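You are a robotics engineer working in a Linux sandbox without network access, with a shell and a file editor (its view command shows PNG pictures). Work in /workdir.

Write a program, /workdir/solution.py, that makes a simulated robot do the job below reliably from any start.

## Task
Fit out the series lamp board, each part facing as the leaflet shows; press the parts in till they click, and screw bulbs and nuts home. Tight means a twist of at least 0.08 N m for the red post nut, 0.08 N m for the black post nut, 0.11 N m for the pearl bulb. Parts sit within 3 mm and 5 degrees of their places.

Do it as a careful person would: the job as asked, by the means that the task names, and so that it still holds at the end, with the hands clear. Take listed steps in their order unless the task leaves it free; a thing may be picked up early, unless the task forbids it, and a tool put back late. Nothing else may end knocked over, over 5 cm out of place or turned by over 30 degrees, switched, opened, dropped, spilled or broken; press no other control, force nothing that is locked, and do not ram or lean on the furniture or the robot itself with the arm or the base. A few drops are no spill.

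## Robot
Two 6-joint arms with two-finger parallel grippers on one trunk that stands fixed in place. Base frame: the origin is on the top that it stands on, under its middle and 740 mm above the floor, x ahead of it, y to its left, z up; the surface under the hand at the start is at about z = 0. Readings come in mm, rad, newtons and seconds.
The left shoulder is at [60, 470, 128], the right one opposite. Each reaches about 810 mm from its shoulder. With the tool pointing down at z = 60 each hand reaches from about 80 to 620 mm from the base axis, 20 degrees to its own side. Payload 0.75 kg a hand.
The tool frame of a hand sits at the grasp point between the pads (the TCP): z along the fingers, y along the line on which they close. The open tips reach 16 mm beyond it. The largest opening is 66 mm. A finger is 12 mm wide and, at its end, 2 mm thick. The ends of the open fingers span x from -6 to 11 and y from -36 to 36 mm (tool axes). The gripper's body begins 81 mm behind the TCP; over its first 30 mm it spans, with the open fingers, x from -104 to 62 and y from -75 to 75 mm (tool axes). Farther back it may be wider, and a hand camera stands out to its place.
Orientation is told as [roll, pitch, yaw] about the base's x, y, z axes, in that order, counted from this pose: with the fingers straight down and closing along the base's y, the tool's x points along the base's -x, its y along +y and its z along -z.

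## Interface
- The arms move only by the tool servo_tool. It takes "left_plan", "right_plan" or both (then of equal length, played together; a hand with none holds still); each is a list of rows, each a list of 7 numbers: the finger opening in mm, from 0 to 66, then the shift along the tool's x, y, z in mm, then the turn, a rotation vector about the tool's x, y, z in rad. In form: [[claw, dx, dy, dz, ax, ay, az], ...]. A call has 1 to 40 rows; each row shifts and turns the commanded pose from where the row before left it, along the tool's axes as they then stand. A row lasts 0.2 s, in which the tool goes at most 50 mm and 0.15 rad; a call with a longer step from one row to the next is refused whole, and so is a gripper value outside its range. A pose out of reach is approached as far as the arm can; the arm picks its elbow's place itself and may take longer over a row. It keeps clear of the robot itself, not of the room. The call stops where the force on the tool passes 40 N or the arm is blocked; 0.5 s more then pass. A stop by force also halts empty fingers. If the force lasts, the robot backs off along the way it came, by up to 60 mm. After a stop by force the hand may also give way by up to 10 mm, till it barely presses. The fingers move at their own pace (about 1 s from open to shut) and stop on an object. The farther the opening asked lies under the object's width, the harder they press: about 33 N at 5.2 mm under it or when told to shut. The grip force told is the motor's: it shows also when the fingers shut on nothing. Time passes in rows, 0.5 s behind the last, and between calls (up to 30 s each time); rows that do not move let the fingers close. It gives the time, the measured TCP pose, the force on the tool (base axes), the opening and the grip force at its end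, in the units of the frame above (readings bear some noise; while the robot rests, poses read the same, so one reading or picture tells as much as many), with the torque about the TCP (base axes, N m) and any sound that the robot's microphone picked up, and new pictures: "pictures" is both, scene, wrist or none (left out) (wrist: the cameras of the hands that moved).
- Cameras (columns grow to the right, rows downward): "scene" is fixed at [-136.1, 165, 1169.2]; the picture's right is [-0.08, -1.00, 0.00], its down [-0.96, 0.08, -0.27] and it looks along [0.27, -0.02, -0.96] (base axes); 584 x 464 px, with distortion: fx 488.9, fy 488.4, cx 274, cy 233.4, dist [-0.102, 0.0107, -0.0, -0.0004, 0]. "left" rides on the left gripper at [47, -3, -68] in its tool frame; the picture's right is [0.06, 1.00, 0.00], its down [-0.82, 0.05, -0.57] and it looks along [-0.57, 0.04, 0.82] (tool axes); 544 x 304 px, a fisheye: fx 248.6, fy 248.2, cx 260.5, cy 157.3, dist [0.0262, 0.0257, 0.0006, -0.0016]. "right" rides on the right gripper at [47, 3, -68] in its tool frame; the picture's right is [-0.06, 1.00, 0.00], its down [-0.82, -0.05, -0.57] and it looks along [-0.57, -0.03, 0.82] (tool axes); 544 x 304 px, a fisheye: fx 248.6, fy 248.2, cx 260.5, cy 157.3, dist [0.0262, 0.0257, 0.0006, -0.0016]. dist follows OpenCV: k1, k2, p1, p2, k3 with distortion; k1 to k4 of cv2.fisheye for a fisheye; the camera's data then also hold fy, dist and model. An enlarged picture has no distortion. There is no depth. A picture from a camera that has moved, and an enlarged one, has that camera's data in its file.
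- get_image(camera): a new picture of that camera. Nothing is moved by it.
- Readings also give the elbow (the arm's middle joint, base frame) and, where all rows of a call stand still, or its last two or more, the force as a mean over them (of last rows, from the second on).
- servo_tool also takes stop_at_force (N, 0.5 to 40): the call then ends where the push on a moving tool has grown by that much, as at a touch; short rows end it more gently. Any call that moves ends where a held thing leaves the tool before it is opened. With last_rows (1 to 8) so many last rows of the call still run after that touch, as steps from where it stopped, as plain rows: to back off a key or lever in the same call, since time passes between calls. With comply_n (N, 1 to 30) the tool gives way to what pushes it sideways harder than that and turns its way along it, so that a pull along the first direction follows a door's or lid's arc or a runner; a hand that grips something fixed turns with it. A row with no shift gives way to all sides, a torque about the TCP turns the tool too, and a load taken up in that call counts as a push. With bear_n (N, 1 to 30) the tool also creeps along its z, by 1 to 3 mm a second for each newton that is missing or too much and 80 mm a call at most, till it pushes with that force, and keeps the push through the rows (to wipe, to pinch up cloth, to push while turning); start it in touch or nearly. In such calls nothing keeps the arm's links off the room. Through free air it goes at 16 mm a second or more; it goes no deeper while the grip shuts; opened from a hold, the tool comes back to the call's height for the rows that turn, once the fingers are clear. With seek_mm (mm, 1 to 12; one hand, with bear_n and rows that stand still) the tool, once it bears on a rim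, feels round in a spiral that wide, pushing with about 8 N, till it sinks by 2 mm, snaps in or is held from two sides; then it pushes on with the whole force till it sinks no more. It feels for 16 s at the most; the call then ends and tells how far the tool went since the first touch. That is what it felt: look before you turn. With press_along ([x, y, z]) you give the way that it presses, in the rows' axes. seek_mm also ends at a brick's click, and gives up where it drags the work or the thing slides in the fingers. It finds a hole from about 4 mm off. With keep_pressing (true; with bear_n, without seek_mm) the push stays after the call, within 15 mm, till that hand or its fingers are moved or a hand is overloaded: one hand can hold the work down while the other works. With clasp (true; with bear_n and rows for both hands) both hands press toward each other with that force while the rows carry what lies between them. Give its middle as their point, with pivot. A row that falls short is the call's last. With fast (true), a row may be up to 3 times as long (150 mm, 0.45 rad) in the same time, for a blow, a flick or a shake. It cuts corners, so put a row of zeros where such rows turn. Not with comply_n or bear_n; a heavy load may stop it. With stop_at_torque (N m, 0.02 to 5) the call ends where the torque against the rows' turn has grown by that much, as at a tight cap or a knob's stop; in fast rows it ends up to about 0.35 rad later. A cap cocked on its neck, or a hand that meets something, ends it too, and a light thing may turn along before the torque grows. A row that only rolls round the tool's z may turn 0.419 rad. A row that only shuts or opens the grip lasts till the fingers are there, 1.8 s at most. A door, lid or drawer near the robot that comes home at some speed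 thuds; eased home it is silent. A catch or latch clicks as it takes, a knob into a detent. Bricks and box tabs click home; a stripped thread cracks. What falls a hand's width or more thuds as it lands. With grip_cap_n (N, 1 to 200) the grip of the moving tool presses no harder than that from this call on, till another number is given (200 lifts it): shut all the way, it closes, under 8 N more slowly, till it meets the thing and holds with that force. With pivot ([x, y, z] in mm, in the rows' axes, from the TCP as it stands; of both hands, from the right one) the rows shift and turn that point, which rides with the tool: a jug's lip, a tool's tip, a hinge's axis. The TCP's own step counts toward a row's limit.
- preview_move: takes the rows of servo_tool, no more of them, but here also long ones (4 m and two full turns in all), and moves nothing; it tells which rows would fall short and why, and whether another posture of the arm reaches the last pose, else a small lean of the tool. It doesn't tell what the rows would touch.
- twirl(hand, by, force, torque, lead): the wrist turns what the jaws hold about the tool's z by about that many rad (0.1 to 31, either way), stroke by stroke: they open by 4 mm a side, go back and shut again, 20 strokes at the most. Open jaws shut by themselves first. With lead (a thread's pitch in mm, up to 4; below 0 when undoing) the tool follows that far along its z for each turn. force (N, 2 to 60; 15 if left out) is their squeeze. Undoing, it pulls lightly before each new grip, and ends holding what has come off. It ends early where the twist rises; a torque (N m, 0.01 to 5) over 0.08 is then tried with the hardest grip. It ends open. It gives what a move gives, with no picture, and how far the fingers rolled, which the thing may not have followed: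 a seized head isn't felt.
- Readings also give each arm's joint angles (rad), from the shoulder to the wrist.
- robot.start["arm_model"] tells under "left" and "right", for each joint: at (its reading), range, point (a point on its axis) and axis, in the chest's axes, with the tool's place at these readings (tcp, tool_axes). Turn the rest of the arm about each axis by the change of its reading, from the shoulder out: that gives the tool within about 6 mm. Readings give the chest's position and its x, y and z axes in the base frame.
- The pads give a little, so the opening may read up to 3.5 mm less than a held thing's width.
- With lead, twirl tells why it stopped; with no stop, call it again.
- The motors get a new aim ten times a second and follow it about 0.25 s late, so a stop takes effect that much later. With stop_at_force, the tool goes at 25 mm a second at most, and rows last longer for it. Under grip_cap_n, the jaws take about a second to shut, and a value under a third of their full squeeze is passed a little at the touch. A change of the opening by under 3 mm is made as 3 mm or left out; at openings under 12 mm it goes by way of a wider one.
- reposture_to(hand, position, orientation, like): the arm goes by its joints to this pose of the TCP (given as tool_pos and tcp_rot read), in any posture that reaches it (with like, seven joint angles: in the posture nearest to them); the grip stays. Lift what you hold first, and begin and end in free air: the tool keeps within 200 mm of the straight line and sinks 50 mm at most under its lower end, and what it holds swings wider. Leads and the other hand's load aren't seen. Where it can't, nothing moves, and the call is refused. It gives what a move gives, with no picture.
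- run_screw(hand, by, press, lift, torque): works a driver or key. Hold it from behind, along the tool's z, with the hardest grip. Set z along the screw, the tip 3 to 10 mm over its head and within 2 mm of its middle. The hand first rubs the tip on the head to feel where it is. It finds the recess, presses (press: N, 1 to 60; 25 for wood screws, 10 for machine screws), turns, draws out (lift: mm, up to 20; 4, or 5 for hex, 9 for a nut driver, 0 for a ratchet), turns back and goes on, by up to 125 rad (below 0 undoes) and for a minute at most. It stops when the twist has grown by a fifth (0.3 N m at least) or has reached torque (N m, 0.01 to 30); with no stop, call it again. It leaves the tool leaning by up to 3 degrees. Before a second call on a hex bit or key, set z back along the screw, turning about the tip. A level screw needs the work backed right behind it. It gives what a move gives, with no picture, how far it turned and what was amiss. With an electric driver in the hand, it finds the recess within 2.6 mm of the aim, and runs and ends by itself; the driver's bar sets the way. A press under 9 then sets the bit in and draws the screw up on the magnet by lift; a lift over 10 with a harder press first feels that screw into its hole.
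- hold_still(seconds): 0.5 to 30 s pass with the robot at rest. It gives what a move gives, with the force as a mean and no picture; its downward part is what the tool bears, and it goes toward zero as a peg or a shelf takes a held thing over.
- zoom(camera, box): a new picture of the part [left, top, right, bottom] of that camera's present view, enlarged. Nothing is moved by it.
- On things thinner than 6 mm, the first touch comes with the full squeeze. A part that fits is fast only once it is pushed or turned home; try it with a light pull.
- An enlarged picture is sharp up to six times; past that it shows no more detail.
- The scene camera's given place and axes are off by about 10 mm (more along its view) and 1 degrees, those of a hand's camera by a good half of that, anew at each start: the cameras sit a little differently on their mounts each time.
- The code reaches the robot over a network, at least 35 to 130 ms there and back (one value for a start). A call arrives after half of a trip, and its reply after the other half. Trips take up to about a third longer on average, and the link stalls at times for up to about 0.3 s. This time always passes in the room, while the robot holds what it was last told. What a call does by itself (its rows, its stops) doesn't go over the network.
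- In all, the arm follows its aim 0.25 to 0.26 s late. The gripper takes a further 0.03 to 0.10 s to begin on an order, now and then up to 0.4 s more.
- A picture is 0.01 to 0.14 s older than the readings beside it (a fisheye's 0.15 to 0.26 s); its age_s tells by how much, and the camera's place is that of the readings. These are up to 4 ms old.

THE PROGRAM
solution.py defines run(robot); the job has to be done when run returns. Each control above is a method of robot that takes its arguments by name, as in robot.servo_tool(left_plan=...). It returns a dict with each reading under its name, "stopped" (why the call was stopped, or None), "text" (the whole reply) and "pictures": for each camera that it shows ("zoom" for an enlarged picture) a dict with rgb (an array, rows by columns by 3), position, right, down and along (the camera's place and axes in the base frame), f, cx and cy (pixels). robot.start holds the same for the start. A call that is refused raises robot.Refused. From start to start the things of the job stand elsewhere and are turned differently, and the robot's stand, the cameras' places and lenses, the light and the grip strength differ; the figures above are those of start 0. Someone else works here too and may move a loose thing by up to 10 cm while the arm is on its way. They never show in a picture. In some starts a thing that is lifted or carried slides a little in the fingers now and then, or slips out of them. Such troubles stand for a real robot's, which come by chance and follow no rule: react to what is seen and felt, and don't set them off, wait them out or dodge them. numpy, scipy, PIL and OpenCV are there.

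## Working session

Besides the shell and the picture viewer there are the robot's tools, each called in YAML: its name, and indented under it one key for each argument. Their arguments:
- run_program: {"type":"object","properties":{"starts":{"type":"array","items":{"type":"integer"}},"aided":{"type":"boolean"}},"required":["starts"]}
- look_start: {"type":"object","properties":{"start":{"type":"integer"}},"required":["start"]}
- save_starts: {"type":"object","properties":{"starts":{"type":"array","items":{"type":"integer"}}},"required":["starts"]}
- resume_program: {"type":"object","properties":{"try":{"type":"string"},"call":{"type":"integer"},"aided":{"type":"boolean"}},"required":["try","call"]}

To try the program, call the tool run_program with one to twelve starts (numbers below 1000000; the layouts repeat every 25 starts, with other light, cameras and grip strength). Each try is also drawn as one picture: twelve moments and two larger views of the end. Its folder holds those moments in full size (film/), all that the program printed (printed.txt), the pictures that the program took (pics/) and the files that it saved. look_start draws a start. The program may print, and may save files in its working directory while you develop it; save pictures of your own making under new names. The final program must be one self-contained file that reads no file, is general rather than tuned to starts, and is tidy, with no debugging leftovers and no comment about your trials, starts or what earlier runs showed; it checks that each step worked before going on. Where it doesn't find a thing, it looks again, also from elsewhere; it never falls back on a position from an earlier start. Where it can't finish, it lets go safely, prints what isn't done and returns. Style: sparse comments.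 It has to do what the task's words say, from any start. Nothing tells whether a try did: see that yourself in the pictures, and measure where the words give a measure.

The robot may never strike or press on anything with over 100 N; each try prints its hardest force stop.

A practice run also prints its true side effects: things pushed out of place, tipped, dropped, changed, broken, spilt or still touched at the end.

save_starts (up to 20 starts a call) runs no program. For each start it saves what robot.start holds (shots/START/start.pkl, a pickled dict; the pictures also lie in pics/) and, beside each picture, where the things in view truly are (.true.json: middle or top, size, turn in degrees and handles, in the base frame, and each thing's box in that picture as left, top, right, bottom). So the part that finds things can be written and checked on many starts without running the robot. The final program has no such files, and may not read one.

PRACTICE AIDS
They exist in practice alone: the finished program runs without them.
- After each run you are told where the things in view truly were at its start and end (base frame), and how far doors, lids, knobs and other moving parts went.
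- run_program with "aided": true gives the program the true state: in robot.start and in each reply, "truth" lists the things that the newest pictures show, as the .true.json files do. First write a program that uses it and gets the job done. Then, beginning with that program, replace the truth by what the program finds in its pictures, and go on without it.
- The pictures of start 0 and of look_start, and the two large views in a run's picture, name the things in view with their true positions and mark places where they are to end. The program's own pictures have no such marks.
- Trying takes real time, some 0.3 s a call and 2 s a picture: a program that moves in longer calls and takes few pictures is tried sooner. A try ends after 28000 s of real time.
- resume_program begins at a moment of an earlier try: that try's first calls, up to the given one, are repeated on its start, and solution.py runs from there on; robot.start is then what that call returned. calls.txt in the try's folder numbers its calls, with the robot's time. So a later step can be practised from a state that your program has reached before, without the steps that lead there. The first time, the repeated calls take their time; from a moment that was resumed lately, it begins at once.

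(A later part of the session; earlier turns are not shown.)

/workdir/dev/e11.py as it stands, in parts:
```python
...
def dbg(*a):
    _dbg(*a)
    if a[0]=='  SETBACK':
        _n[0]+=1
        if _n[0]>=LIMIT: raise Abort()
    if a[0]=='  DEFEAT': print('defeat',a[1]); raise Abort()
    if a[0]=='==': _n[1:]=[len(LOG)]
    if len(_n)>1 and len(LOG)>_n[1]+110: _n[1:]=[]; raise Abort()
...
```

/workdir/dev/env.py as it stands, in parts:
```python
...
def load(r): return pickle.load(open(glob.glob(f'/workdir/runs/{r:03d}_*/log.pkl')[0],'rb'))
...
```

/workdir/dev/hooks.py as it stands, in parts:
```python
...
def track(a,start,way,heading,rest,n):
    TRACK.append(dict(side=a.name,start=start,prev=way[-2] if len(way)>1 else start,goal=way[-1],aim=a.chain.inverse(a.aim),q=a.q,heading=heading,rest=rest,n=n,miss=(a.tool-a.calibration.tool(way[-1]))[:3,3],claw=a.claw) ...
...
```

```bash
cd /workdir; for r in runs/032_* runs/033_*; do echo "$r: $(grep -A3 -E '^== (bulb|red|black)' $r/dbg.txt | grep -E 'route' | awk '{printf "%s-%s-%s | ", $2,$3, ($0 ~ /\] [0-9-]/ ? gensub(/.*\] ([0-9.-]+) lean ([0-9.]+) w ([0-9]+) d ([0-9]+).*/,"c\\1 l\\2 d\\4",1) : "")}')"; done 2>&1 | cut -c1-260
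```

```text
runs/032_start15: right-fit-  route right fit [ 322.76 -164.62] 0.57 lean 0 w 16.80 d 5 at [156.51 -25.17] 68.34 end tilt 0.00 0.00 | right-fit-  route right fit [ 323.65 -219.61] 0.29 lean 0 w 16.80 d 5 at [ 114.6  -157.38] 66.52 end tilt 0.00 0.00 | right-fi
runs/032_start16: right-fit-  route right fit [354.7   -8.82] 8.98 lean 0 w 16.80 d 5 at [ 306.77 -420.83] 131.16 end tilt 0.00 0.00 | right-relay-  route right relay [160. -60.] 31.38 lean 0.40 w 16.80 d 5 at [ 215.31 -464.46] 130.00 end tilt 0.00 0.40 | righ
runs/032_start18: right-fit-  route right fit [ 341.11 -156.3 ] 0.93 lean 0 w 16.80 d 5 at [  96.27 -291.47] 122.59 end tilt 0.00 0.00 | right-fit-  route right fit [ 341.55 -211.3 ] 6.11 lean 0 w 16.80 d 5 at [ 473.07 -103.95] 168.42 end tilt 0.00 0.00 | 
runs/032_start19: right-fit-  route right fit [ 318.55 -163.79] 0.48 lean 0 w 16.80 d 5 at [ 188.53 -357.7 ] 138.27 end tilt 0.00 0.00 | right-fit-  route right fit [ 318.03 -218.78] 5.28 lean 0 w 16.80 d 5 at [ 296.79 -310.96] 139.48 end tilt 0.00 0.00 | righ
runs/032_start25: right-relay-  route right relay [  80. -120.] 9.50 lean 0 w 16.80 d 5 at [ 347.84 -134.36] 165.32 end tilt 0.00 0.00 | right-relay-  route right relay [  80. -120.] 9.73 lean 0 w 16.80 d 5 at [ 268.88 -356.82] 76.40 end tilt 0.00 0.00 | right
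runs/032_start26: right-relay-  route right relay [  60. -200.] 24.78 lean 0.40 w 16.80 d 5 at [  35.62 -304.98] 126.31 end tilt 0.00 0.40 | right-fit-  route right fit [314.   -92.99] 2.99 lean 0 w 16.80 d 5 at [ 212.94 -386.33] 127.45 end tilt 0.00 0.00 | ri
runs/032_start27: right-fit-  route right fit [268.92 -66.46] 4.68 lean 0 w 16.80 d 5 at [116.32 -55.25] 43.52 end tilt 0.00 0.00 | right-fit-  route right fit [ 269.51 -121.46] 6.98 lean 0 w 16.80 d 5 at [ 494.7  -291.02] 175.95 end tilt 0.00 0.00 | right-rel
runs/032_start28: 
runs/032_start29: right-fit-  route right fit [ 353.27 -154.89] 60.75 lean 0 w 16.80 d 5 at [ 246.15 -538.5 ] 129.35 end tilt 0.00 0.00 | right-fit-  route right fit [ 353.59 -209.88] 1.14 lean 0 w 16.80 d 5 at [ 307.2  -297.65] 155.89 end tilt 0.00 0.00 | rig
runs/032_start30: right-relay-  route right relay [  60. -220.] 27.50 lean 0.40 w 16.80 d 5 at [  51.71 -326.58] 12.49 end tilt 0.00 0.40 | right-fit-  route right fit [ 299.88 -208.51] 0.50 lean 0 w 16.80 d 5 at [ 286.53 -309.72] 11.22 end tilt 0.00 0.00 | ri
runs/032_start32: 
runs/032_start42: left-fit-  route left fit [381.68  31.33] 0.50 lean 0 w 16.80 d 5 at [175.05 -29.57] 6.07 end tilt 0.00 0.00 | right-relay-  route right relay [160.   0.] 33.08 lean 0.40 w 16.80 d 5 at [95.78 19.1 ] 6.61 end tilt 0.00 0.40 | right-relay-c0.6
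runs/033_start18: right-fit-  route right fit [ 341.09 -156.3 ] 0.93 lean 0 w 16.80 d 5 at [  96.25 -291.46] 122.59 end tilt 0.00 0.00 | right-fit-  route right fit [ 341.53 -211.3 ] 6.12 lean 0 w 16.80 d 5 at [ 473.05 -103.95] 168.42 end tilt 0.00 0.00 | righ
runs/033_start28: right-relay-  route right relay [ 440. -240.] 34.06 lean -0.20 w 16.80 d 5 at [404.04 -10.68] 22.67 end tilt 0.00 0.20 | right-fit-  route right fit [262.74 -78.55] 13.62 lean 0 w 16.80 d 5 at [ 95.48 -39.27] 77.82 end tilt 0.00 0.00 | left-f
runs/033_start31: right-fit-  route right fit [346.13 -35.23] 12.26 lean 0 w 16.80 d 5 at [ 622.66 -351.1 ] 134.03 end tilt 0.00 0.00 | right-relay-  route right relay [   0. -220.] 128.95 lean 0.40 w 16.80 d 5 at [ 171.36 -399.76] 97.27 end tilt 0.00 0.40 | r
runs/033_start32: right-fit-  route right fit [ 321.08 -166.35] 0.54 lean 0 w 16.80 d 5 at [ 250.11 -516.06] 113.32 end tilt 0.00 0.00 | right-fit-  route right fit [ 323.13 -221.31] 0.44 lean 0 w 16.80 d 5 at [ 156.76 -271.75] 146.19 end tilt 0.00 0.00 | righ
runs/033_start33: right-fit-  route right fit [206.59 -21.62] 1.67 lean 0 w 16.80 d 5 at [ 211.16 -160.24] 139.29 end tilt 0.00 0.00 | right-fit-  route right fit [203.16 -76.51] 0.66 lean 0 w 16.80 d 5 at [ 335.21 -268.79] 157.27 end tilt 0.00 0.00 | right-re
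runs/033_start34: right-fit-  route right fit [ 342.47 -120.19] 0.34 lean 0 w 16.80 d 5 at [ 287.98 -333.33] 147.40 end tilt 0.00 0.00 | right-fit-  route right fit [ 345.37 -175.12] 16.59 lean 0 w 16.80 d 5 at [ 485.57 -158.26] 31.55 end tilt 0.00 0.00 | righ
runs/033_start35: right-relay-  route right relay [200. -40.] 85.84 lean 0.20 w 16.80 d 5 at [ 183.22 -389.97] 131.64 end tilt 0.00 0.20 | right-relay-  route right relay [140. -40.] 1.35 lean 0 w 16.80 d 5 at [  52.05 -138.46] 155.46 end tilt 0.00 0.00 | righ
runs/033_start36: right-fit-  route right fit [287.28 -53.69] 4.26 lean 0 w 16.80 d 5 at [ 291.93 -179.14] 49.16 end tilt 0.00 0.00 | right-fit-  route right fit [ 287.39 -108.69] 3.69 lean 0 w 16.80 d 5 at [ 215.66 -401.03] 51.20 end tilt 0.00 0.00 | right-re
runs/033_start37: right-fit-  route right fit [337.51 -47.15] 7.61 lean 0 w 16.80 d 5 at [111.73 -58.55] 53.02 end tilt 0.00 0.00 | left-relay-  route left relay [140.  20.] 30.02 lean -0.20 w 16.80 d 5 at [504.18  25.51] 49.38 end tilt 0.00 0.20 | right-relay
runs/033_start38: right-relay-  route right relay [ 100. -200.] 69.75 lean 0.40 w 16.80 d 5 at [ 142.14 -344.75] 75.62 end tilt 0.00 0.40 | right-fit-  route right fit [ 354.51 -203.84] 1.90 lean 0 w 16.80 d 5 at [197.76 -55.55] 31.44 end tilt 0.00 0.00 | righ
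runs/033_start39: right-fit-  route right fit [361.87 -55.57] 0.42 lean 0 w 16.80 d 5 at [ 251.72 -196.66] 163.13 end tilt 0.00 0.00 | right-fit-  route right fit [ 361.48 -110.57] 24.92 lean 0 w 16.80 d 5 at [ 500.08 -161.53] 164.12 end tilt 0.00 0.00 | right
runs/033_start9: right-fit-  route right fit [ 343.91 -126.86] 0.36 lean 0 w 16.80 d 5 at [ 293.09 -340.92] 58.33 end tilt 0.00 0.00 | right-fit-  route right fit [ 347.7  -181.73] 22.38 lean 0 w 16.80 d 5 at [ 488.18 -162.65] 57.16 end tilt 0.00 0.00 | right-
```

```bash
cd /workdir; cat > dev/t45.py <<'E'
import re,glob,sys,numpy as np
rows=[]
for r in sorted(glob.glob('runs/03[1-9]_*')):
    try: t=open(r+'/dbg.txt').read()
    except: continue
    for sec in re.split(r'^== ',t,flags=re.M)[1:]:
        head=sec.split('\n')[0]
        if not head.startswith(sys.argv[1]): continue
        m=re.findall(r'route (\w+) fit \[\s*([-\d.]+)\s+([-\d.]+)\s*\] ([-\d.]+) lean ([-\d.]+) w ([\d.]+) d (\d+)',sec)
        if not m: continue
        a,x,y,c,l,w,d=m[-1]
        sh=np.array([60,470 if a=='left' else -470])
        dist=np.hypot(float(x)-sh[0],float(y)-sh[1])
        stalls=len(re.findall(r'turned .*torque grew',sec))
        sn=[float(v) for v in re.findall(r'snug ([-\d.]+)',sec)]
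        backs=[float(v) for v in re.findall(r'shut [\d.]+ \[\s*[-\d.]+\s+[-\d.]+\s+([-\d.]+)',sec)]
        rows.append((dist,r[5:],head[:18],a,float(c),d,stalls,len(sn),max(sn,default=0),np.round(backs,0).astype(int).tolist()))
for row in sorted(rows)[-int(sys.argv[2]):]: print('%.0f'%row[0],*row[1:])
E
python3 dev/t45.py bulb 40
```

```text
504 032_start19 bulb (0, 63) call  right 0.64 14 1 5 0.27 [1, 0, 0]
506 032_start15 bulb (0, 63) call  right 19.61 14 1 1 0.32 [-2, -2, -2]
510 033_start35 bulb (-70, 63) cal right 0.96 14 1 1 0.33 [4, 2, 1]
514 031_start14 bulb (-70, 63) cal left 0.22 14 1 1 0.3 [-1, -1, -2]
514 033_start32 bulb (-140, 63) ca left 0.73 14 1 1 0.45 [1, 1, 0]
518 032_start15 bulb (-140, 63) ca left 0.64 14 1 1 0.31 [0, 0, 1]
518 033_start39 bulb (-70, 63) cal left 0.21 14 1 1 0.33 [2, 2, 0]
519 032_start19 bulb (-140, 63) ca left 0.25 14 1 1 0.32 [1, 2, 1]
520 032_start30 bulb (-140, 63) ca left 0.09 14 3 3 0.27 [0, 1, 1, 0]
524 033_start36 bulb (0, 63) call  left 1.52 14 1 3 0.28 [-1, 0, 1]
524 033_start18 bulb (0, 63) call  right 0.17 14 1 1 0.3 [2, 1, 1]
524 033_start18 bulb (-140, 63) ca left 0.33 14 2 1 0.38 [0, 2, 1]
526 032_start26 bulb (0, 63) call  left 3.88 14 1 1 0.43 [0, -1, 0]
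527 032_start42 bulb (0, 63) call  left 0.31 14 1 2 0.46 [-2, -1, -2]
529 033_start38 bulb (-140, 63) ca left 0.19 14 1 1 0.34 [-1, -1, -1]
532 032_start29 bulb (-140, 63) ca left 0.47 14 1 1 0.48 [-1, -2, 0]
533 032_start29 bulb (0, 63) call  right 0.36 14 2 1 0.38 [-4, 0, -2, -2]
537 033_start38 bulb (0, 63) call  right 0.41 14 1 2 0.62 [2, 2, 1]
546 033_start34 bulb (-70, 63) cal left 10.81 14 1 1 0.35 [1, 2, 1]
548 031_start9 bulb (0, 63) call  right 6.92 14 1 1 0.35 [-2, -2, 0]
548 033_start9 bulb (0, 63) call  right 6.1 14 2 1 0.29 [5, 2, 2, -3]
550 031_start9 bulb (-70, 63) cal left 12.13 14 1 1 0.35 [-1, 1, 0]
550 033_start9 bulb (-70, 63) cal left 12.25 14 2 1 0.89 [1, 2, -1, -1]
550 031_start11 bulb (0, 63) call  left 1.84 14 1 1 0.48 [-1, -1, 1]
552 033_start37 bulb (0, 63) call  left 6.93 14 2 2 0.3 [-1, 1, 1]
552 033_start34 bulb (0, 63) call  right 7.79 14 1 1 0.38 [0, 0, -1]
557 032_start27 bulb (0, 63) call  right 12.56 14 2 2 0.38 [1, 0, 2]
558 033_start32 bulb (-70, 63) cal right 84.5 26 2 1 0.31 [-4, -1, -7]
561 032_start15 bulb (-70, 63) cal right 32.73 14 2 2 0.22 [-4, 1, 0, 2]
561 031_start8 bulb (0, 63) call  right 11.53 14 2 3 0.37 [-2, -2, 1]
561 031_start13 bulb (-70, 63) cal left 62.29 26 0 0 0 []
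567 031_start14 bulb (0, 63) call  left 58.63 26 2 1 0.33 [1, -1, -1]
570 033_start33 bulb (0, 63) call  right 18.87 14 3 3 0.59 [2, -3, -3, -2]
570 033_start39 bulb (0, 63) call  left 52.62 26 1 16 0.2 [-1, -1, 3]
572 033_start35 bulb (0, 63) call  right 105.08 26 3 1 0.33 [7, 1, 5, 0]
572 032_start30 bulb (-70, 63) cal left 19.94 14 1 1 0.34 [6, -3, -2]
576 032_start19 bulb (-70, 63) cal left 43.35 14 1 1 0.32 [0, 2, 1]
579 033_start18 bulb (-70, 63) cal right 118.21 26 5 34 0.68 [9, 1, -5, 0, 0]
586 032_start29 bulb (-70, 63) cal left 32.16 14 4 18 0.29 [5, 3, 2, -3, 4]
593 033_start38 bulb (-70, 63) cal right 100.12 26 6 64 0.07 [10, 1, 11, -2, -1, -1]
```

```bash
cd /workdir; cat dev/hooks.py; cat dev/e11.py; cat src/e_kin.py src/f_calib.py; sed -n 570,600p runs/033_start38/calls.txt | cut -c1-150
```

```text
import pickle as _pk, time as _tm, io as _io, base64 as _b64, zlib as _zl
LOG=[]; _OUT=[]; TRACK=[]; _T0=_tm.time(); CHECK={}
def dbg(*a):
    if isinstance(a[0],str) and a[0].strip()=='crossing' and a[3]>=20: return
    with np.printoptions(suppress=True,precision=2,linewidth=200): _OUT.append(' '.join(f'{v:.2f}' if isinstance(v,float) else str(v) for v in a))
def dbg_heard(r):
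    if r.get('heard'): dbg('      HEARD',r['heard'],r['clock'])
def deg(v): return np.asarray(v)*[1,1,1,57.3,57.3,57.3]
def said(r): return ' | '.join(l for l in r['text'].split('\n') if not l.startswith(('left_','right_','chest','truth')) and 'joints allow' not in l)[:220]
def track(a,start,way,heading,rest,n):
    TRACK.append(dict(side=a.name,start=start,prev=way[-2] if len(way)>1 else start,goal=way[-1],aim=a.chain.inverse(a.aim),q=a.q,heading=heading,rest=rest,n=n,miss=(a.tool-a.calibration.tool(way[-1]))[:3,3],claw=a.claw))
_vi=View.__init__
def _vi2(self,pic): _vi(self,pic); self.pic=pic
View.__init__=_vi2
def keep(tag,view,**kw): LOG.append(dict(tag=tag,pic=view.pic,**kw)); return len(LOG)-1
class Counter:
    def __init__(s,r,n=0): s._r=r; s.n=n; s.start=r.start; s.Refused=r.Refused; s.clock=0; s.wait=0
    def __getattr__(s,k):
        f=getattr(s._r,k)
        def g(**kw):
            s.n+=1; t=_tm.time()
            try: r=f(**kw)
            finally: s.wait+=_tm.time()-t
            s.clock=r.get('clock',s.clock); return r
        return g
def state_of(j):
    def lens(v): return {k:(np.zeros(x.shape,np.uint8) if k=='rgb' else x) for k,x in v.pic.items()}
    arms=[dict(side=a.name,lens=lens(a.lens),x=a.calibration.x,mount=a.calibration.told_mount,reply={k:v for k,v in a.reply.items() if k not in('pictures','truth')},
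        **{k:getattr(a,k) for k in ('claw','aim','heading','bias','moved','q','read','opening')}) for a in j.arms]
    r=j.room
    return dict(arms=arms,scene=lens(j.scene.lens),camera=j.scene.camera,board=r.board,leaflet=r.leaflet,things=[(t.kind.name,t.T,t.quality) for t in r.things],
        fitted=[(k.name,p) for k,p in r.fitted],working=j.working and j.working.name,n=j.robot.n)
def checkpoint(j,tag):
    if j.load is None: CHECK[j.robot.n]=_zl.compress(_pk.dumps(state_of(j)))
    dbg('==',tag,'call',j.robot.n,'clock',j.robot.clock)
def revive(robot,blob):
    d=_pk.loads(_zl.decompress(_b64.b64decode(blob))); NK={k.name:k for k in KINDS}; robot=Counter(robot,d['n'])
    j=Fitter.__new__(Fitter); j.robot=robot; j.load=j.sought=None; j.mistaken=[]; j.hints=[]; j.undone={}; j.has_bearings=True; j.arms=[]
    j.scene=Eye.__new__(Eye); j.scene.robot,j.scene.name,j.scene.lens,j.scene.camera=robot,'scene',View(d['scene']),d['camera']
    for e in d['arms']:
        a=Arm.__new__(Arm); a.robot,a.name,a.lens=robot,e['side'],View(e['lens']); a.chain=Chain(a.name); a.calibration=Calibration(a.chain,e['mount']); a.calibration.x=e['x']
        a.knows_fingers,a.clicked=True,False
        for k in ('claw','aim','heading','bias','moved','q','read','opening','reply'): setattr(a,k,e[k])
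        j.arms.append(a)
    r=j.room=Room(j.arms); r.board,r.leaflet=d['board'],d['leaflet']; r.things=[Thing(NK[k],T,q) for k,T,q in d['things']]
    for k,p in d['fitted']: r.add_fitted(NK[k],p)
    j.working=next((a for a in j.arms if a.name==d['working']),None)
    return j
def dump(robot=None):
    _pk.dump(LOG,open('log.pkl','wb')); _pk.dump(TRACK,open('track.pkl','wb')); _pk.dump(CHECK,open('check.pkl','wb')); open('dbg.txt','w').write('\n'.join(_OUT)+'\n')
    print('real',round(_tm.time()-_T0),'in calls',robot and round(robot.wait))
def dbg_peek(j,arm,site):
    if 'truth' not in j.robot.start: return
    r=j.robot.get_image(camera=arm.name); tr=r.get('truth'); tr=tr['things'] if isinstance(tr,dict) else tr
    n=keep('peek',View(r['pictures'][arm.name]),cam=arm.camera,site=site,op=arm.opening,mount=arm.calibration.mount(),board=j.room.board)
    dbg('        peek',n,'tq',arm.reply[arm.name+'_ft_torque'],'F',arm.reply[arm.name+'_force'],[(x['name'][:6],x['centre'],x['yaw'],x.get('tilt')) for x in tr if 'board' in x['name'] or 'bulb' in x['name'] and x['centre'][2]>50])
def dbg_look(eye):
    dbg('        look',keep('look',View(eye.robot.get_image(camera=eye.name)['pictures'][eye.name]),cam=eye.camera))

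def dbg_trace(e):
    import traceback
    return '' if isinstance(e,Setback) else 'ERROR '+traceback.format_exc()[-900:]
def dbg_checkpoint(j,tag): checkpoint(j,tag)
def dbg_wanted(j,kind,place):
    if ONLY and kind not in ONLY: return False
    checkpoint(j,f'{kind.name} {place}'); return True
ONLY=None
LIMIT=12
BLOBS=[]
class Abort(BaseException): pass
_dbg=dbg; _n=[0]
def dbg(*a):
    _dbg(*a)
    if a[0]=='  SETBACK':
        _n[0]+=1
        if _n[0]>=LIMIT: raise Abort()
    if a[0]=='  DEFEAT': print('defeat',a[1]); raise Abort()
    if a[0]=='==': _n[1:]=[len(LOG)]
    if len(_n)>1 and len(LOG)>_n[1]+110: _n[1:]=[]; raise Abort()
def run(robot):
    global ONLY
    j=None
    try:
        if BLOBS:
            _,blob,ONLY=min(BLOBS,key=lambda b:norm(np.array(b[0])-np.r_[robot.start['left_tool_pos'],robot.start['right_tool_pos']]))
            j=revive(robot,blob); ONLY=ONLY and eval(ONLY)
        else: j=Fitter(Counter(robot))
        j.work(); checkpoint(j,'end')
    except Abort: print('aborted')
    finally: print('setbacks',_n[0]); dump(j and j.robot)
# ---------------------------------------------------------------- arm geometry

UPPER_ARM, FOREARM, HAND = np.array([60.0, 0.0, 300.0]), 300.0, 200.0
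JOINT_RANGE = np.array([[-3.054, 3.054], [-1.815, 1.221], [0.035, 3.106], [-3.054, 3.054], [-1.832, 2.199], [-3.054, 3.054]])


class Chain:
    """The nominal kinematics of one arm."""

    def __init__(self, side):
        self.sign = 1.0 if side == "right" else -1.0
        self.shoulder = np.array([60.0, -470.0 * self.sign, 128.0])

    def frames(self, q):
        s = self.sign
        T, out = pose(self.shoulder), []
        links = ((0, 0, 0), (0, 0, 0), UPPER_ARM, (0, 0, FOREARM), (0, 0, 0), (0, 0, 0))
        for link, axis, a in zip(links, ((0, 0, s), (0, 1, 0), (0, 1, 0), (0, 0, s), (0, 1, 0), (0, 0, s)), q):
            T = T @ pose(link, turn(np.array(axis) * a))
            out.append(T)
        return out + [T @ shift(z=HAND)]

    def forward(self, q):
        return self.frames(q)[-1]

    def inverse(self, T):
        """Joint angles with the elbow up; for a pose out of reach the arm is stretched toward it."""
        w = T[:3, 3] - HAND * T[:3, 2] - self.shoulder
        a, b = norm(UPPER_ARM), FOREARM
        d = np.clip(norm(w), 30, a + b - 1e-3)
        heading, lean = np.arctan2(w[1], w[0]), np.arctan2(np.hypot(w[0], w[1]), w[2])
        q2 = lean - np.arccos((a * a + d * d - b * b) / (2 * a * d)) - np.arctan2(UPPER_ARM[0], UPPER_ARM[2])
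        fore = lean + np.arccos((b * b + d * d - a * a) / (2 * b * d))
        M = (turn((0, 0, heading)) @ turn((0, fore, 0))).T @ T[:3, :3]
        s = self.sign
        return np.array([s * heading, q2, fore - q2, s * np.arctan2(M[1, 2], M[0, 2]),
                         np.arccos(np.clip(M[2, 2], -1, 1)), s * np.arctan2(M[2, 1], -M[2, 0])])


def gravity_torques(frames):
    """Rough torques of the arm's weight about its second to fifth joints (N m)."""
    masses = ((1, (30, 0, 150), 1.0), (2, (0, 0, 150), 0.8), (4, (0, 0, 80), 0.8))
    torques = []
    for j, axis in ((1, 1), (2, 1), (3, 2), (4, 1)):
        lever = sum(m * (apply(frames[k], c) - frames[j][:3, 3]) for k, c, m in masses if k >= min(j, 4))
        torques.append(0.00981 * (lever[0] * frames[j][1, axis] - lever[1] * frames[j][0, axis]))
    return np.array(torques)


class Calibration:
    """Where a hand and its camera truly are for a reading, learnt from sightings of the board and the fingers."""

    # Spreads of the joint offsets, the camera's mount, the arm's base and the sag of four joints.
    PRIOR = np.r_[0.01, 0.03, 0.03, [0.04] * 3, 6, 5, 8, [0.008] * 3, 30, 30, 2, 0.004, 0.004, 0.04, [0.002] * 4]

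    def __init__(self, chain, mount):
        self.chain, self.told_mount = chain, mount
        self.x = np.zeros(len(self.PRIOR))
        self.sightings = []

    def mount(self, x=None):
        x = self.x if x is None else x
        return pose(self.told_mount[:3, 3] + x[6:9], turn(x[9:12]) @ self.told_mount[:3, :3])

    def tool(self, q, x=None):
        x = self.x if x is None else x
        bent = q + x[:6]
        bent[1:5] += x[18:] * gravity_torques(self.chain.frames(q))
        return self.base(x) @ self.chain.forward(bent)

    def base(self, x=None):
        x = self.x if x is None else x
        return pose(self.chain.shoulder) @ twist(x[12:18]) @ pose(-self.chain.shoulder)

    def joints(self, T):
        """The joint angles to be read when the tool truly stands at T."""
        bent = self.chain.inverse(inv(self.base()) @ T)
        q = bent - self.x[:6]
        q[1:5] -= self.x[18:] * gravity_torques(self.chain.frames(q))
        return q

    def add(self, q, frame, fit, about, floor):
        """Notes a fitted thing that stands at `frame` in the room, or in the tool's axes if q is None."""
        C = pose(about)
        seen, known = fit.T @ C, inv(frame @ C)
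        cov = np.linalg.inv(fit.info + np.diag([1e-4] * 3 + [1.0] * 3)) + np.diag(np.square(floor))
        white = np.linalg.cholesky(np.linalg.inv(cov)).T

        def error(x):
            camera = self.mount(x) if q is None else self.tool(q, x) @ self.mount(x)
            return white @ untwist(known @ camera @ seen)

        self.sightings.append([error, None])
        self.solve(len(self.sightings) < 8)

    def solve(self, afresh):
        for _ in range(3 if afresh else 1):
            H, b = np.eye(len(self.x)), -self.x / self.PRIOR
            for s in self.sightings:
                e = s[0](self.x)
                if afresh or s[1] is None:
                    s[1] = np.stack([s[0](self.x + 0.01 * d) - e for d in np.diag(self.PRIOR)], 1) * 100
                w = 1.0 if afresh else min(1.0, 4 / max(norm(e), 1e-6))
                H, b = H + w * s[1].T @ s[1], b - w * s[1].T @ e
            self.x = self.x + self.PRIOR * np.linalg.solve(H, b)


570 978.2 s servo_tool
571 984.4 s servo_tool
572 984.6 s zoom
573 984.8 s get_image
574 986.0 s servo_tool
575 987.1 s servo_tool
576 988.1 s servo_tool
577 989.2 s servo_tool
578 990.2 s servo_tool
579 991.3 s servo_tool
580 992.4 s servo_tool
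581 993.4 s servo_tool
582 994.5 s servo_tool
583 995.6 s servo_tool
584 996.6 s servo_tool
585 997.7 s servo_tool
586 998.8 s servo_tool
587 999.8 s servo_tool
588 1002.1 s servo_tool
589 1003.0 s reposture_to
590 1004.9 s servo_tool
591 1005.8 s reposture_to
592 1006.9 s servo_tool
593 1009.6 s servo_tool
594 1010.6 s servo_tool
595 1011.7 s servo_tool
596 1013.0 s servo_tool
597 1014.2 s servo_tool
598 1015.4 s servo_tool
599 1016.3 s reposture_to
600 1017.5 s servo_tool
```

```bash
cd /workdir; cat > dev/t46.py <<'E'
import pickle,numpy as np,sys
np.set_printoptions(suppress=True,precision=3,linewidth=200)
T=pickle.load(open(sys.argv[1]+'/track.pkl','rb'))
# last right-arm entries near elbow straight
idx=[i for i,t in enumerate(T) if t['side']=='right' and t['goal'][2]<0.55 and t['goal'][1]>0.7]
print(len(T),idx[:60])
for i in idx[:int(sys.argv[2])]:
    t=T[i]; print(i,'n',t['n'],'start',t['start'][1:3],t['start'][4:5],'goal',t['goal'][1:3],'aim',t['aim'][1:3],'q',t['q'][1:3],'head',t['heading'][1:3],'miss',t['miss'].round(1))
E
python3 dev/t46.py runs/033_start38 40
```

```text
378 [133, 305, 306, 307, 308, 309, 310, 311, 312, 313, 314, 315, 316, 317, 318, 319, 320, 321, 322, 323, 324, 325, 326, 327, 328, 329, 330, 331, 332]
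133 n 42 start [-0.331  1.816] [1.629] goal [0.941 0.502] aim [0.891 0.504] q [0.914 0.564] head [-1.  1.] miss [-3.6 -0.9 -3.1]
305 n 68 start [-0.222  2.475] [0.855] goal [0.902 0.434] aim [0.901 0.421] q [0.899 0.446] head [ 1. -1.] miss [ 2.1 -1.8 -1.5]
306 n 2 start [0.918 0.41 ] [1.715] goal [0.911 0.443] aim [0.848 0.467] q [0.898 0.441] head [-1.  1.] miss [-1.3 -0.5  8. ]
307 n 2 start [0.898 0.441] [1.69] goal [0.901 0.446] aim [0.879 0.471] q [0.904 0.448] head [0.2 1. ] miss [ 1.  -0.  -2.9]
308 n 2 start [0.904 0.448] [1.678] goal [0.912 0.443] aim [0.9   0.457] q [0.919 0.447] head [ 0.62  -0.342] miss [ 0.3 -0.7 -5.4]
309 n 2 start [0.919 0.447] [1.683] goal [0.9   0.487] aim [0.859 0.503] q [0.924 0.48 ] head [-0.352  0.25 ] miss [  0.2   0.2 -11.3]
310 n 2 start [0.924 0.48 ] [1.664] goal [0.925 0.439] aim [0.885 0.453] q [0.917 0.445] head [-0.063 -0.5  ] miss [-0.9 -0.2  2.6]
311 n 2 start [0.917 0.445] [1.684] goal [0.897 0.494] aim [0.848 0.506] q [0.908 0.496] head [-0.496  0.4  ] miss [-0.4  0.1 -7.3]
312 n 2 start [0.908 0.496] [1.655] goal [0.931 0.427] aim [0.898 0.428] q [0.904 0.443] head [ 0.402 -0.44 ] miss [-0.7 -0.1 11.4]
313 n 2 start [0.904 0.443] [1.693] goal [0.908 0.444] aim [0.902 0.433] q [0.923 0.416] head [1.    0.036] miss [ 0.4  0.3 -0.5]
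314 n 2 start [0.923 0.416] [1.7] goal [0.915 0.442] aim [0.866 0.461] q [0.922 0.459] head [-0.2    0.614] miss [-0.2 -0.7 -9.2]
315 n 2 start [0.922 0.459] [1.676] goal [0.908 0.495] aim [0.847 0.499] q [0.899 0.503] head [-0.797  0.846] miss [0.3 0.1 2.3]
316 n 2 start [0.899 0.503] [1.646] goal [0.94  0.435] aim [0.914 0.423] q [0.928 0.424] head [ 0.281 -0.262] miss [ 1.  -0.6  9.9]
317 n 2 start [0.928 0.424] [1.695] goal [0.925 0.439] aim [0.893 0.444] q [0.93  0.449] head [-0.488  0.495] miss [ 0.2 -0.5 -5.6]
318 n 2 start [0.93  0.449] [1.68] goal [0.911 0.494] aim [0.869 0.492] q [0.924 0.47 ] head [-0.87   0.798] miss [0.4 0.2 0. ]
319 n 2 start [0.924 0.47 ] [1.669] goal [0.917 0.493] aim [0.862 0.514] q [0.908 0.515] head [-1.     0.919] miss [ 0.2  0.1 -1.6]
320 n 2 start [0.951 0.404] [1.708] goal [0.927 0.482] aim [0.889 0.492] q [0.942 0.495] head [-0.504  1.   ] miss [  0.2  -0.5 -12.5]
321 n 2 start [0.942 0.495] [1.645] goal [0.963 0.41 ] aim [0.936 0.4  ] q [0.947 0.402] head [ 0.398 -0.2  ] miss [ 0.4 -0.2 11.7]
322 n 2 start [0.947 0.402] [1.711] goal [0.918 0.499] aim [0.88  0.501] q [0.94 0.49] head [-0.2   0.52] miss [  0.    0.2 -10. ]
323 n 2 start [0.964 0.438] [1.688] goal [0.961 0.415] aim [0.92  0.392] q [0.955 0.428] head [-0.627 -1.   ] miss [-1.4  0.5 -0.8]
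324 n 2 start [0.961 0.412] [1.698] goal [0.938 0.469] aim [0.898 0.473] q [0.946 0.485] head [-0.58  1.  ] miss [-0.9 -0.9 -9.7]
325 n 2 start [0.946 0.485] [1.656] goal [0.967 0.412] aim [0.944 0.393] q [0.958 0.4  ] head [ 0.368 -0.2  ] miss [0.1 0.8 9.1]
326 n 2 start [0.958 0.4  ] [1.708] goal [0.926 0.492] aim [0.892 0.491] q [0.949 0.488] head [-0.453  0.52 ] miss [ -0.5  -0.4 -11.9]
327 n 2 start [0.988 0.412] [1.705] goal [0.963 0.421] aim [0.915 0.422] q [0.968 0.434] head [-0.927  0.917] miss [-0.2 -0.4 -6.6]
328 n 2 start [0.968 0.434] [1.688] goal [0.967 0.413] aim [0.915 0.393] q [0.96  0.414] head [-0.933 -0.233] miss [-0.6 -0.1  3.8]
329 n 2 start [0.96  0.414] [1.703] goal [0.956 0.435] aim [0.906 0.42 ] q [0.945 0.45 ] head [-0.85   0.507] miss [-0.2  0.4  2. ]
330 n 2 start [0.979 0.412] [1.696] goal [0.971 0.41 ] aim [0.926 0.403] q [0.976 0.415] head [-0.792 -0.2  ] miss [-0.1  0.3 -3.8]
331 n 2 start [0.976 0.415] [1.698] goal [0.971 0.411] aim [0.921 0.398] q [0.973 0.402] head [-0.985 -0.924] miss [-0.6 -0.4  1. ]
332 n 4 start [0.97  0.423] [1.699] goal [0.894 0.435] aim [0.845 0.437] q [0.894 0.447] head [-1.  1.] miss [-0.6 -1.4 -3.4]
```

```bash
cd /workdir; cat > dev/t47.py <<'E'
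import re,glob,sys,numpy as np
for kind in ('bulb','red','black'):
  out=[]
  for r in sorted(glob.glob('runs/03[1-9]_*')):
    try: t=open(r+'/dbg.txt').read()
    except: continue
    for sec in re.split(r'^== ',t,flags=re.M)[1:]:
        head=sec.split('\n')[0]
        if not head.startswith(kind): continue
        l=re.findall(r'turned [-\d.]+ left ([-\d.]+)',sec)
        if l: out.append((float(l[-1]),r[5:],head[:16]))
  out.sort(); print(kind,[o[0] for o in out]); print(out[:2],out[-3:])
E
python3 dev/t47.py; awk '/^== bulb \(-70/{f=1;next} /^== /{f=0} f' runs/033_start18/dbg.txt | cut -c1-110 | sed -n '/ENGAGED/,$p' | awk '/snug/{printf "%s ",$2;next}{print}'; grep -n "Bulb\|BULB" src/d_models.py; sed -n '/^def bulb/,/^$/p' src/d_models.py
```

```text
bulb [-0.92, -0.39, -0.26, -0.25, -0.1, -0.09, -0.06, -0.05, -0.05, -0.04, -0.04, -0.04, -0.04, -0.03, -0.03, -0.02, -0.02, -0.02, -0.01, -0.01, -0.01, -0.01, 0.0, -0.0, 0.0, 0.0, 0.0, -0.0, -0.0, 0.01, 0.01, 0.01, 0.01, 0.02, 0.02, 0.02, 0.02, 0.02, 0.02, 0.02, 0.02, 0.02, 0.02, 0.03, 0.03, 0.03, 0.03, 0.03, 0.03, 0.03, 0.03, 0.03, 0.03, 0.04, 0.04, 0.04, 0.04, 0.05, 0.05, 0.05, 0.06, 0.06, 0.07, 0.07, 0.08, 0.08, 0.09, 0.1, 0.1, 0.11, 0.12, 0.15, 0.17, 0.41, 0.45, 0.49, 0.57, 6.95]
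[(-0.92, '033_start9', 'bulb (-70, 63) c'), (-0.39, '032_start15', 'bulb (-70, 63) c')] [(0.49, '031_start6', 'bulb (0, 63) cal'), (0.57, '033_start39', 'bulb (0, 63) cal'), (6.95, '033_start38', 'bulb (-70, 63) c')]
red [-1.73, -0.91, -0.83, -0.83, -0.82, -0.72, -0.63, -0.6, -0.58, -0.56, -0.34, -0.34, -0.33, -0.22, -0.2, -0.11, -0.09, -0.09, -0.07, -0.06, -0.05, -0.04, -0.03, -0.03, 0.0, 0.06, 0.08, 0.14]
[(-1.73, '032_start30', 'red nut (85, 4) '), (-0.91, '033_start35', 'red nut (85, 4) ')] [(0.06, '033_start39', 'red nut (85, 4) '), (0.08, '032_start16', 'red nut (85, 4) '), (0.14, '033_start34', 'red nut (85, 4) ')]
black [-1.29, -1.15, -1.13, -1.03, -0.96, -0.93, -0.89, -0.87, -0.8, -0.78, -0.73, -0.72, -0.71, -0.68, -0.61, -0.49, -0.39, -0.37, -0.36, -0.31, -0.26, -0.22, -0.2, -0.08, -0.02, 0.03, 0.04, 0.05]
[(-1.29, '033_start36', 'black nut (140, '), (-1.15, '033_start32', 'black nut (140, ')] [(0.03, '032_start29', 'black nut (140, '), (0.04, '032_start25', 'black nut (140, '), (0.05, '033_start34', 'black nut (140, ')]
      ENGAGED -134.39 board -89.59
      turned 0.55 left 15.16 [-0.11  0.08  0.75] 37.00 -0.05 clock: 1030.1 | stopped in row 3 (right hand): th
      back [ 0.06 -0.75 -8.68]
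      settled 3 [0.49 0.77 9.74]
      shut 34.20 [ 1.53 -0.17  9.45]
      turned 2.29 left 12.87 [1.   1.4  9.79] 34.20 0.01 clock: 1042.2 | stopped in row 9 (right hand): the to
      back [ 0.5   1.53 13.29]
      settled 1 [-0.26 -0.02  1.26]
      shut 36.70 [-0.49 -0.14  0.96]
      turned 1.30 left 11.58 [0.01 2.54 1.82] 36.40 -0.03 clock: 1050.8 | stopped in row 6 (right hand): the t
-0.00 0.03 0.02 0.04 0.04 0.00 0.03 0.04 0.02 0.02 0.09 0.03 -0.03 0.01 0.01 -0.01       back [-0.7   0.9   8.03]
      settled 2 [ 0.16  0.53 -0.68]
      shut 38.90 [ 0.    0.06 -4.89]
      turned 5.68 left 5.90 [ 0.05  0.01 -3.49] 38.60 0.04 clock: 1081.2
      back [ 0.2   0.05 -1.14]
      settled 0 [ 0.2   0.05 -1.14]
      shut 37.50 [-0.43 -0.15 -0.03]
      turned 4.38 left 1.52 [0.86 0.2  0.56] 37.00 -0.02 clock: 1089.8
      turned 0.25 left 1.26 [0.57 0.11 0.63] 37.00 -0.09 clock: 1091.6 | stopped in row 5 (right hand): the to
0.01 0.01 0.04 0.01 -0.04 0.01 0.04 0.02 0.03 0.05 0.07 0.06 0.07 0.11 0.11 0.07       back [-0.26 -0.34  7.23]
      settled 2 [0.2  0.71 1.32]
      shut 37.00 [0.34 0.15 0.41]
      turned 0.81 left 0.45 [ 2.65 -0.43  0.66] 36.10 -0.22 clock: 1123.0 | stopped in row 11 (right hand): th
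0.21 0.68 179:BULB = Kind("bulb", bulb_solids(), "light", 0, round_grips(44, 52.5, 14) + round_grips(44, 52.5, 26),
183:STEPS = [[SWITCH, PILOT, SOCKET], [COVER], [VOLTMETER, AMMETER], [KNOB, FUSE], [RED_NUT, BLACK_NUT], [BULB]]
def bulb_solids():
    globe = [ring(44.4 * np.cos(a), 52.7 + 22.2 * np.sin(a)) for a in np.radians(np.linspace(-42, 86, 11))]
    return [Solid([ring(22, 0), ring(24.6, 2), ring(24.6, 23.6)], "steel", lines=[0, 1]),
            Solid([ring(25.8, 23.6), ring(32.5, 37.8)], "white", lines=[0]), Solid(globe, "white", lines=range(1, 11))]
```

```bash
cd /workdir; cat src/d_models.py
```

```text
# ---------------------------------------------------------------- the board, its parts and the fingers

TOP = 48.0


def board_solids():
    S = [box(360, 200, 0, TOP, "wood", lines=[1], uprights=False), decal(rect(110.2, 40.2, TOP, 110, -62), "cream")]
    S += [decal(rect(19.6, 34.6, TOP, x, -62), "pit") for x in (-135, -107, -79, -51)]
    S += [decal(rect(41.6, 34.6, TOP, -12, -62), "pit"), decal(ring(42.5, TOP, 68, 63), "pit"),
          decal(rect(38.6, 38.6, TOP, 138, 63), "pit")]
    for x in (-140, -70, 0):
        S += [drum(52, TOP, 55.6, "cream", x, 63), drum(38, 55.6, 76, "cream", x, 63, lines=[1]),
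              decal(ring(26.6, 76, x, 63), "well")]
    for x in (-135, -60):
        S += [box(53.7, 25.7, TOP, 59.7, "white", x, 4), decal(rect(34.6, 12.6, 59.7, x, 4), "pit")]
    S += [drum(5, TOP, 58, "steel", 20, 4, 12, lines=[], uprights=False)]
    S += [decal(ring(2.4, TOP, 20 + 19 * np.sin(a), 4 + 19 * np.cos(a), 10), "white") for a in 0.698 * np.arange(4)]
    for x, colour in ((85, "red"), (140, "black")):
        stud = [ring(d, z, x, 4, 12) for d, z in ((6, 53), (6, 63), (4, 65))]
        S += [drum(21, TOP, 53, colour, x, 4), Solid(stud, "brass", lines=[0, 2])]
    return S


def module_solids(extra=0.0):
    body = [rect(22 + extra, 39.9, 12.5), rect(22 + extra, 39.9, 21.9), rect(19.5 + extra, 37.7, 24)]
    return [box(19 + extra, 34, 0, 11, "slate", lines=[], uprights=False), box(26 + extra, 46, 11, 12.5, "white"),
            Solid(body, "white")]


def switch_solids():
    def sloped(corners):
        return corners + np.outer(26.05 + 0.113 * corners[:, 1], UP)

    return module_solids() + [Solid([rect(16, 31.4, 23), sloped(rect(16, 31.4, 0))], "white", lines=[1]),
                              Solid([sloped(rect(8, 3.7, z, 0, 11.65)) for z in (-0.1, 0.25)], "red", [1], False)]


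def socket_solids():
    holes = ((7.1, 0, 10.5), (5.4, 9.5, -9), (5.4, -9.5, -9))
    return module_solids(22) + [decal(ring(d, 24, x, y, 16), "bore") for d, x, y in holes]


def cover_solids():
    ends = [-92.0] + [x + s * 11.3 for x in (-67, -39, -11, 17) for s in (-1, 1)] + [33.7, 78.3, 92.0]
    bars = [(184, 8.7, 0, s * 24.65) for s in (1, -1)] + [(b - a, 40.6, (a + b) / 2, 0) for a, b in zip(ends[::2], ends[1::2])]
    return [box(w, l, 0, 9, "teal", x, y, lines=[1], uprights=False, walls="shade") for w, l, x, y in bars]


def voltmeter_solids():
    return [drum(42, 0, 12, "black", lines=[], uprights=False),
            Solid([ring(50.4, 12), ring(50.4, 23.9), ring(48.3, 25.2)], "black"),
            decal(ring(43.8, 25.2, n=40), "cream"), box(26, 7.8, 25.2, 25.9, "black", 0, -11.8)]


def ammeter_solids():
    return [box(38, 38, 0, 12, "black", lines=[], uprights=False), box(47.8, 47.8, 11.8, 25.3, "black"),
            decal(rect(42.8, 42.8, 26), "cream"), decal(rect(25.5, 7.8, 26.15, 0, -11.4), "black")]


def bore_below(d):
    return decal(ring(d, 0, n=16), "bore", 2).moved(pose(rot=DOWN_AXES))


def knob_solids():
    return [drum(26, 0, 10.5, "black", walls="shade"), Solid([ring(26, 10.5), ring(23, 18.1)], "black", lines=[1]),
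            decal(rect(2.2, 9.5, 18.4, 0, 6.6), "white", 3), bore_below(5.6)]


def fuse_solids():
    return [box(34, 12, 0, 9, "brass", lines=[], uprights=False), cushion(46, 18, 8.6, 15, 1.3, "white"),
            cushion(36, 14, 14.7, 28.8, 2.05, "white")]


def rack_solids():
    return [box(220, 50, 0, 20, "beech")] + [decal(ring(28.6, 20, x), "pit") for x in (-75, 0, 75)]


def bulb_solids():
    globe = [ring(44.4 * np.cos(a), 52.7 + 22.2 * np.sin(a)) for a in np.radians(np.linspace(-42, 86, 11))]
    return [Solid([ring(22, 0), ring(24.6, 2), ring(24.6, 23.6)], "steel", lines=[0, 1]),
            Solid([ring(25.8, 23.6), ring(32.5, 37.8)], "white", lines=[0]), Solid(globe, "white", lines=range(1, 11))]


def nut_solids(colour):
    return [drum(16.8, 0, 18, colour), decal(ring(6.4, 18, n=16), "bore", 2), bore_below(6.4)]


def finger_solids(opening):
    sections = ((35.8, 17.3, -30, -0.7, 13.25), (10, 1.55, 16, 3, 0.68))
    fingers = [Solid([rect(w, l, z, x, s * (opening / 2 + y)) for w, l, z, x, y in sections], "finger", lines=[1])
               for s in (1, -1)]
    return fingers + [box(137, 145, -34, -30, "finger", -51.5, s * (opening / 2 + 77.5), lines=[], uprights=False)
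                      for s in (1, -1)]


def resting_faces(solids, middle):
    """The outward normals of the faces on which a body can lie."""
    corners = np.concatenate([s.rings.reshape(-1, 3) for s in solids if np.ptp(s.rings[..., 2]) > 1])
    hull = ConvexHull(corners)
    a, b, c = np.moveaxis(corners[hull.simplices], 1, 0)
    normals, offsets = hull.equations[:, :3], hull.equations[:, 3]
    feet = middle - normals * (normals @ middle + offsets)[:, None]
    area = np.linalg.norm(np.cross(b - a, c - a), axis=1)
    width = area / np.linalg.norm([b - a, c - b, a - c], axis=2).max(0)
    return normals[((feet @ normals.T + offsets).max(1) < 0.8) & (area > 24) & (width > 1.7)]


class Kind:
    """A sort of thing, the ways to hold it, and its places on the board.

    It looks the same after a turn by `period` (0: any turn), and no tilt beyond `upset` has to be told apart.
    Its bottom meets the board at the height `entry`, sinks freely to `rest` and is home at `seat`.
    A grip is (turn, width, height of the contact, length of finger beyond the contact);
    a thread is (pitch, turns from end to end, twist that counts as tight in N m).
    """

    def __init__(self, name, solids, hue, period=2 * np.pi, grips=(), places=(), entry=TOP, seat=TOP, thread=None,
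                 upset=np.pi):
        self.name, self.hue, self.period, self.grips, self.places = name, hue, period, grips, places
        self.entry, self.seat, self.thread, self.upset = entry, seat, thread, upset
        self.rest = seat + (thread[0] * thread[1] if thread else 2.0)
        corners = np.concatenate([s.rings.reshape(-1, 3) for s in solids])
        self.size = np.r_[2 * np.abs(corners[:, :2]).max(0), corners[:, 2].max()]
        self.middle = UP * self.size[2] / 2
        self.round = len(solids[0].rings[0]) > 4
        spacing = float(np.clip(self.size.max() / 55, 0.4, 1.5))
        self.shape, self.whole = Shape(solids, spacing), Shape([s.edged() for s in solids], spacing, 0.45)
        self.corners = np.r_[rect(*self.size[:2], 0), rect(*self.size)]
        self.hover = 6.0 if self.size[0] > 100 else 3.0
        self.rests = resting_faces(solids, self.middle)
        self.tipping = np.arctan2(np.ptp(solids[0].rings[0, :, :2], axis=0).min(), 1.1 * self.size[2])

    def yaws(self, step):
        return np.arange(0, max(self.period - 1e-6, 1e-6), step)

    def falls(self):
        """The turns in which it may lie after a fall."""
        ways = np.arange(0, self.period or 1, np.pi / 2)
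        tilts = [turn((t, 0, 0)) @ turn((0, 0, way)) for t in (0, 0.6, 1.2, 1.7, 2.4, np.pi) if t <= self.upset
                 for way in (ways if 0 < t < np.pi else ways[:1])]
        return [turn((0, 0, yaw)) @ tilt for tilt in tilts for yaw in np.arange(24) * np.pi / 12]

    def lowest(self, T):
        return float((self.whole.points @ T[2, :3]).min() + T[2, 3])

    def lying(self, rot, x, y, floor):
        """Its pose when turned by `rot`, with its middle over (x, y) and its lowest point on the level `floor`."""
        middle = rot @ self.middle
        return pose((x - middle[0], y - middle[1], floor - self.lowest(pose(rot=rot))), rot)

    def lookalike_turns(self):
        """The turns after which only its marks tell a difference."""
        return [] if self.round else self.yaws(np.pi / 2 if abs(self.size[0] - self.size[1]) < 5 else np.pi)[1:]


def square_grips(across_y, across_x, height):
    return [(k * np.pi / 2, across_x if k % 2 else across_y, height, 4.0) for k in range(4)]


def round_grips(width, height, depth, count=16):
    return [(k * 2 * np.pi / count, width, height, depth) for k in range(count)]


SWITCH = Kind("switch module", switch_solids(), "light", grips=square_grips(40, 22, 18.5),
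              places=[(-135, -62), (-107, -62), (-79, -62)], seat=37)
PILOT = Kind("pilot lamp module", module_solids() + [box(16.8, 32.8, 24, 25.3, "red")], "light", np.pi,
             square_grips(40, 22, 18.5), [(-51, -62)], seat=37)
SOCKET = Kind("three-pin module", socket_solids(), "light", grips=square_grips(40, 44, 18.5), places=[(-12, -62)],
              seat=37)
COVER = Kind("cover plate", cover_solids(), "teal", grips=[(0, 58, 5.5, 3), (np.pi, 58, 5.5, 3)],
             places=[(-68, -62)], entry=61, upset=0)
VOLTMETER = Kind("voltmeter", voltmeter_solids(), "light", grips=round_grips(50.4, 19, 4.5), places=[(68, 63)], seat=36)
AMMETER = Kind("ammeter", ammeter_solids(), "light", grips=square_grips(48, 48, 19), places=[(138, 63)], seat=36)
KNOB = Kind("knob", knob_solids(), "dark", grips=round_grips(26, 7.5, 4), places=[(20, 4)], entry=58, seat=48)
FUSE = Kind("fuse carrier", fuse_solids(), "light", np.pi, square_grips(14, 36, 21.5), [(-135, 4), (-60, 4)],
            entry=60, seat=51)
RED_NUT, BLACK_NUT = (Kind(colour + " nut", nut_solids(colour), hue, 0, round_grips(16.8, 10, 5), [(x, 4)], 65, 53,
                           (1.0, 6, 0.08), upset=1.7) for colour, hue, x in (("red", "red", 85), ("black", "dark", 140)))
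BULB = Kind("bulb", bulb_solids(), "light", 0, round_grips(44, 52.5, 14) + round_grips(44, 52.5, 26),
            [(-70, 63), (-140, 63), (0, 63)], 76, 56.5, (3.6, 2.5, 0.11))
RACK = Kind("rack", rack_solids(), "yellow", np.pi)

STEPS = [[SWITCH, PILOT, SOCKET], [COVER], [VOLTMETER, AMMETER], [KNOB, FUSE], [RED_NUT, BLACK_NUT], [BULB]]
KINDS = [kind for step in STEPS for kind in step] + [RACK]
FOOT = Shape([drum(211, 0, 10, "black", n=8).moved(flat(0, 0, np.pi / 8)), drum(130, 10, 76, "black")], 8.0)
MAST = Shape([drum(104, 0, 70, "steel")], 8.0)
LEAFLET = Shape([box(1, 420, 0, 297, "white").moved(twist([0, 0, 0, 0, np.pi / 6, 0]))], 8.0)
```

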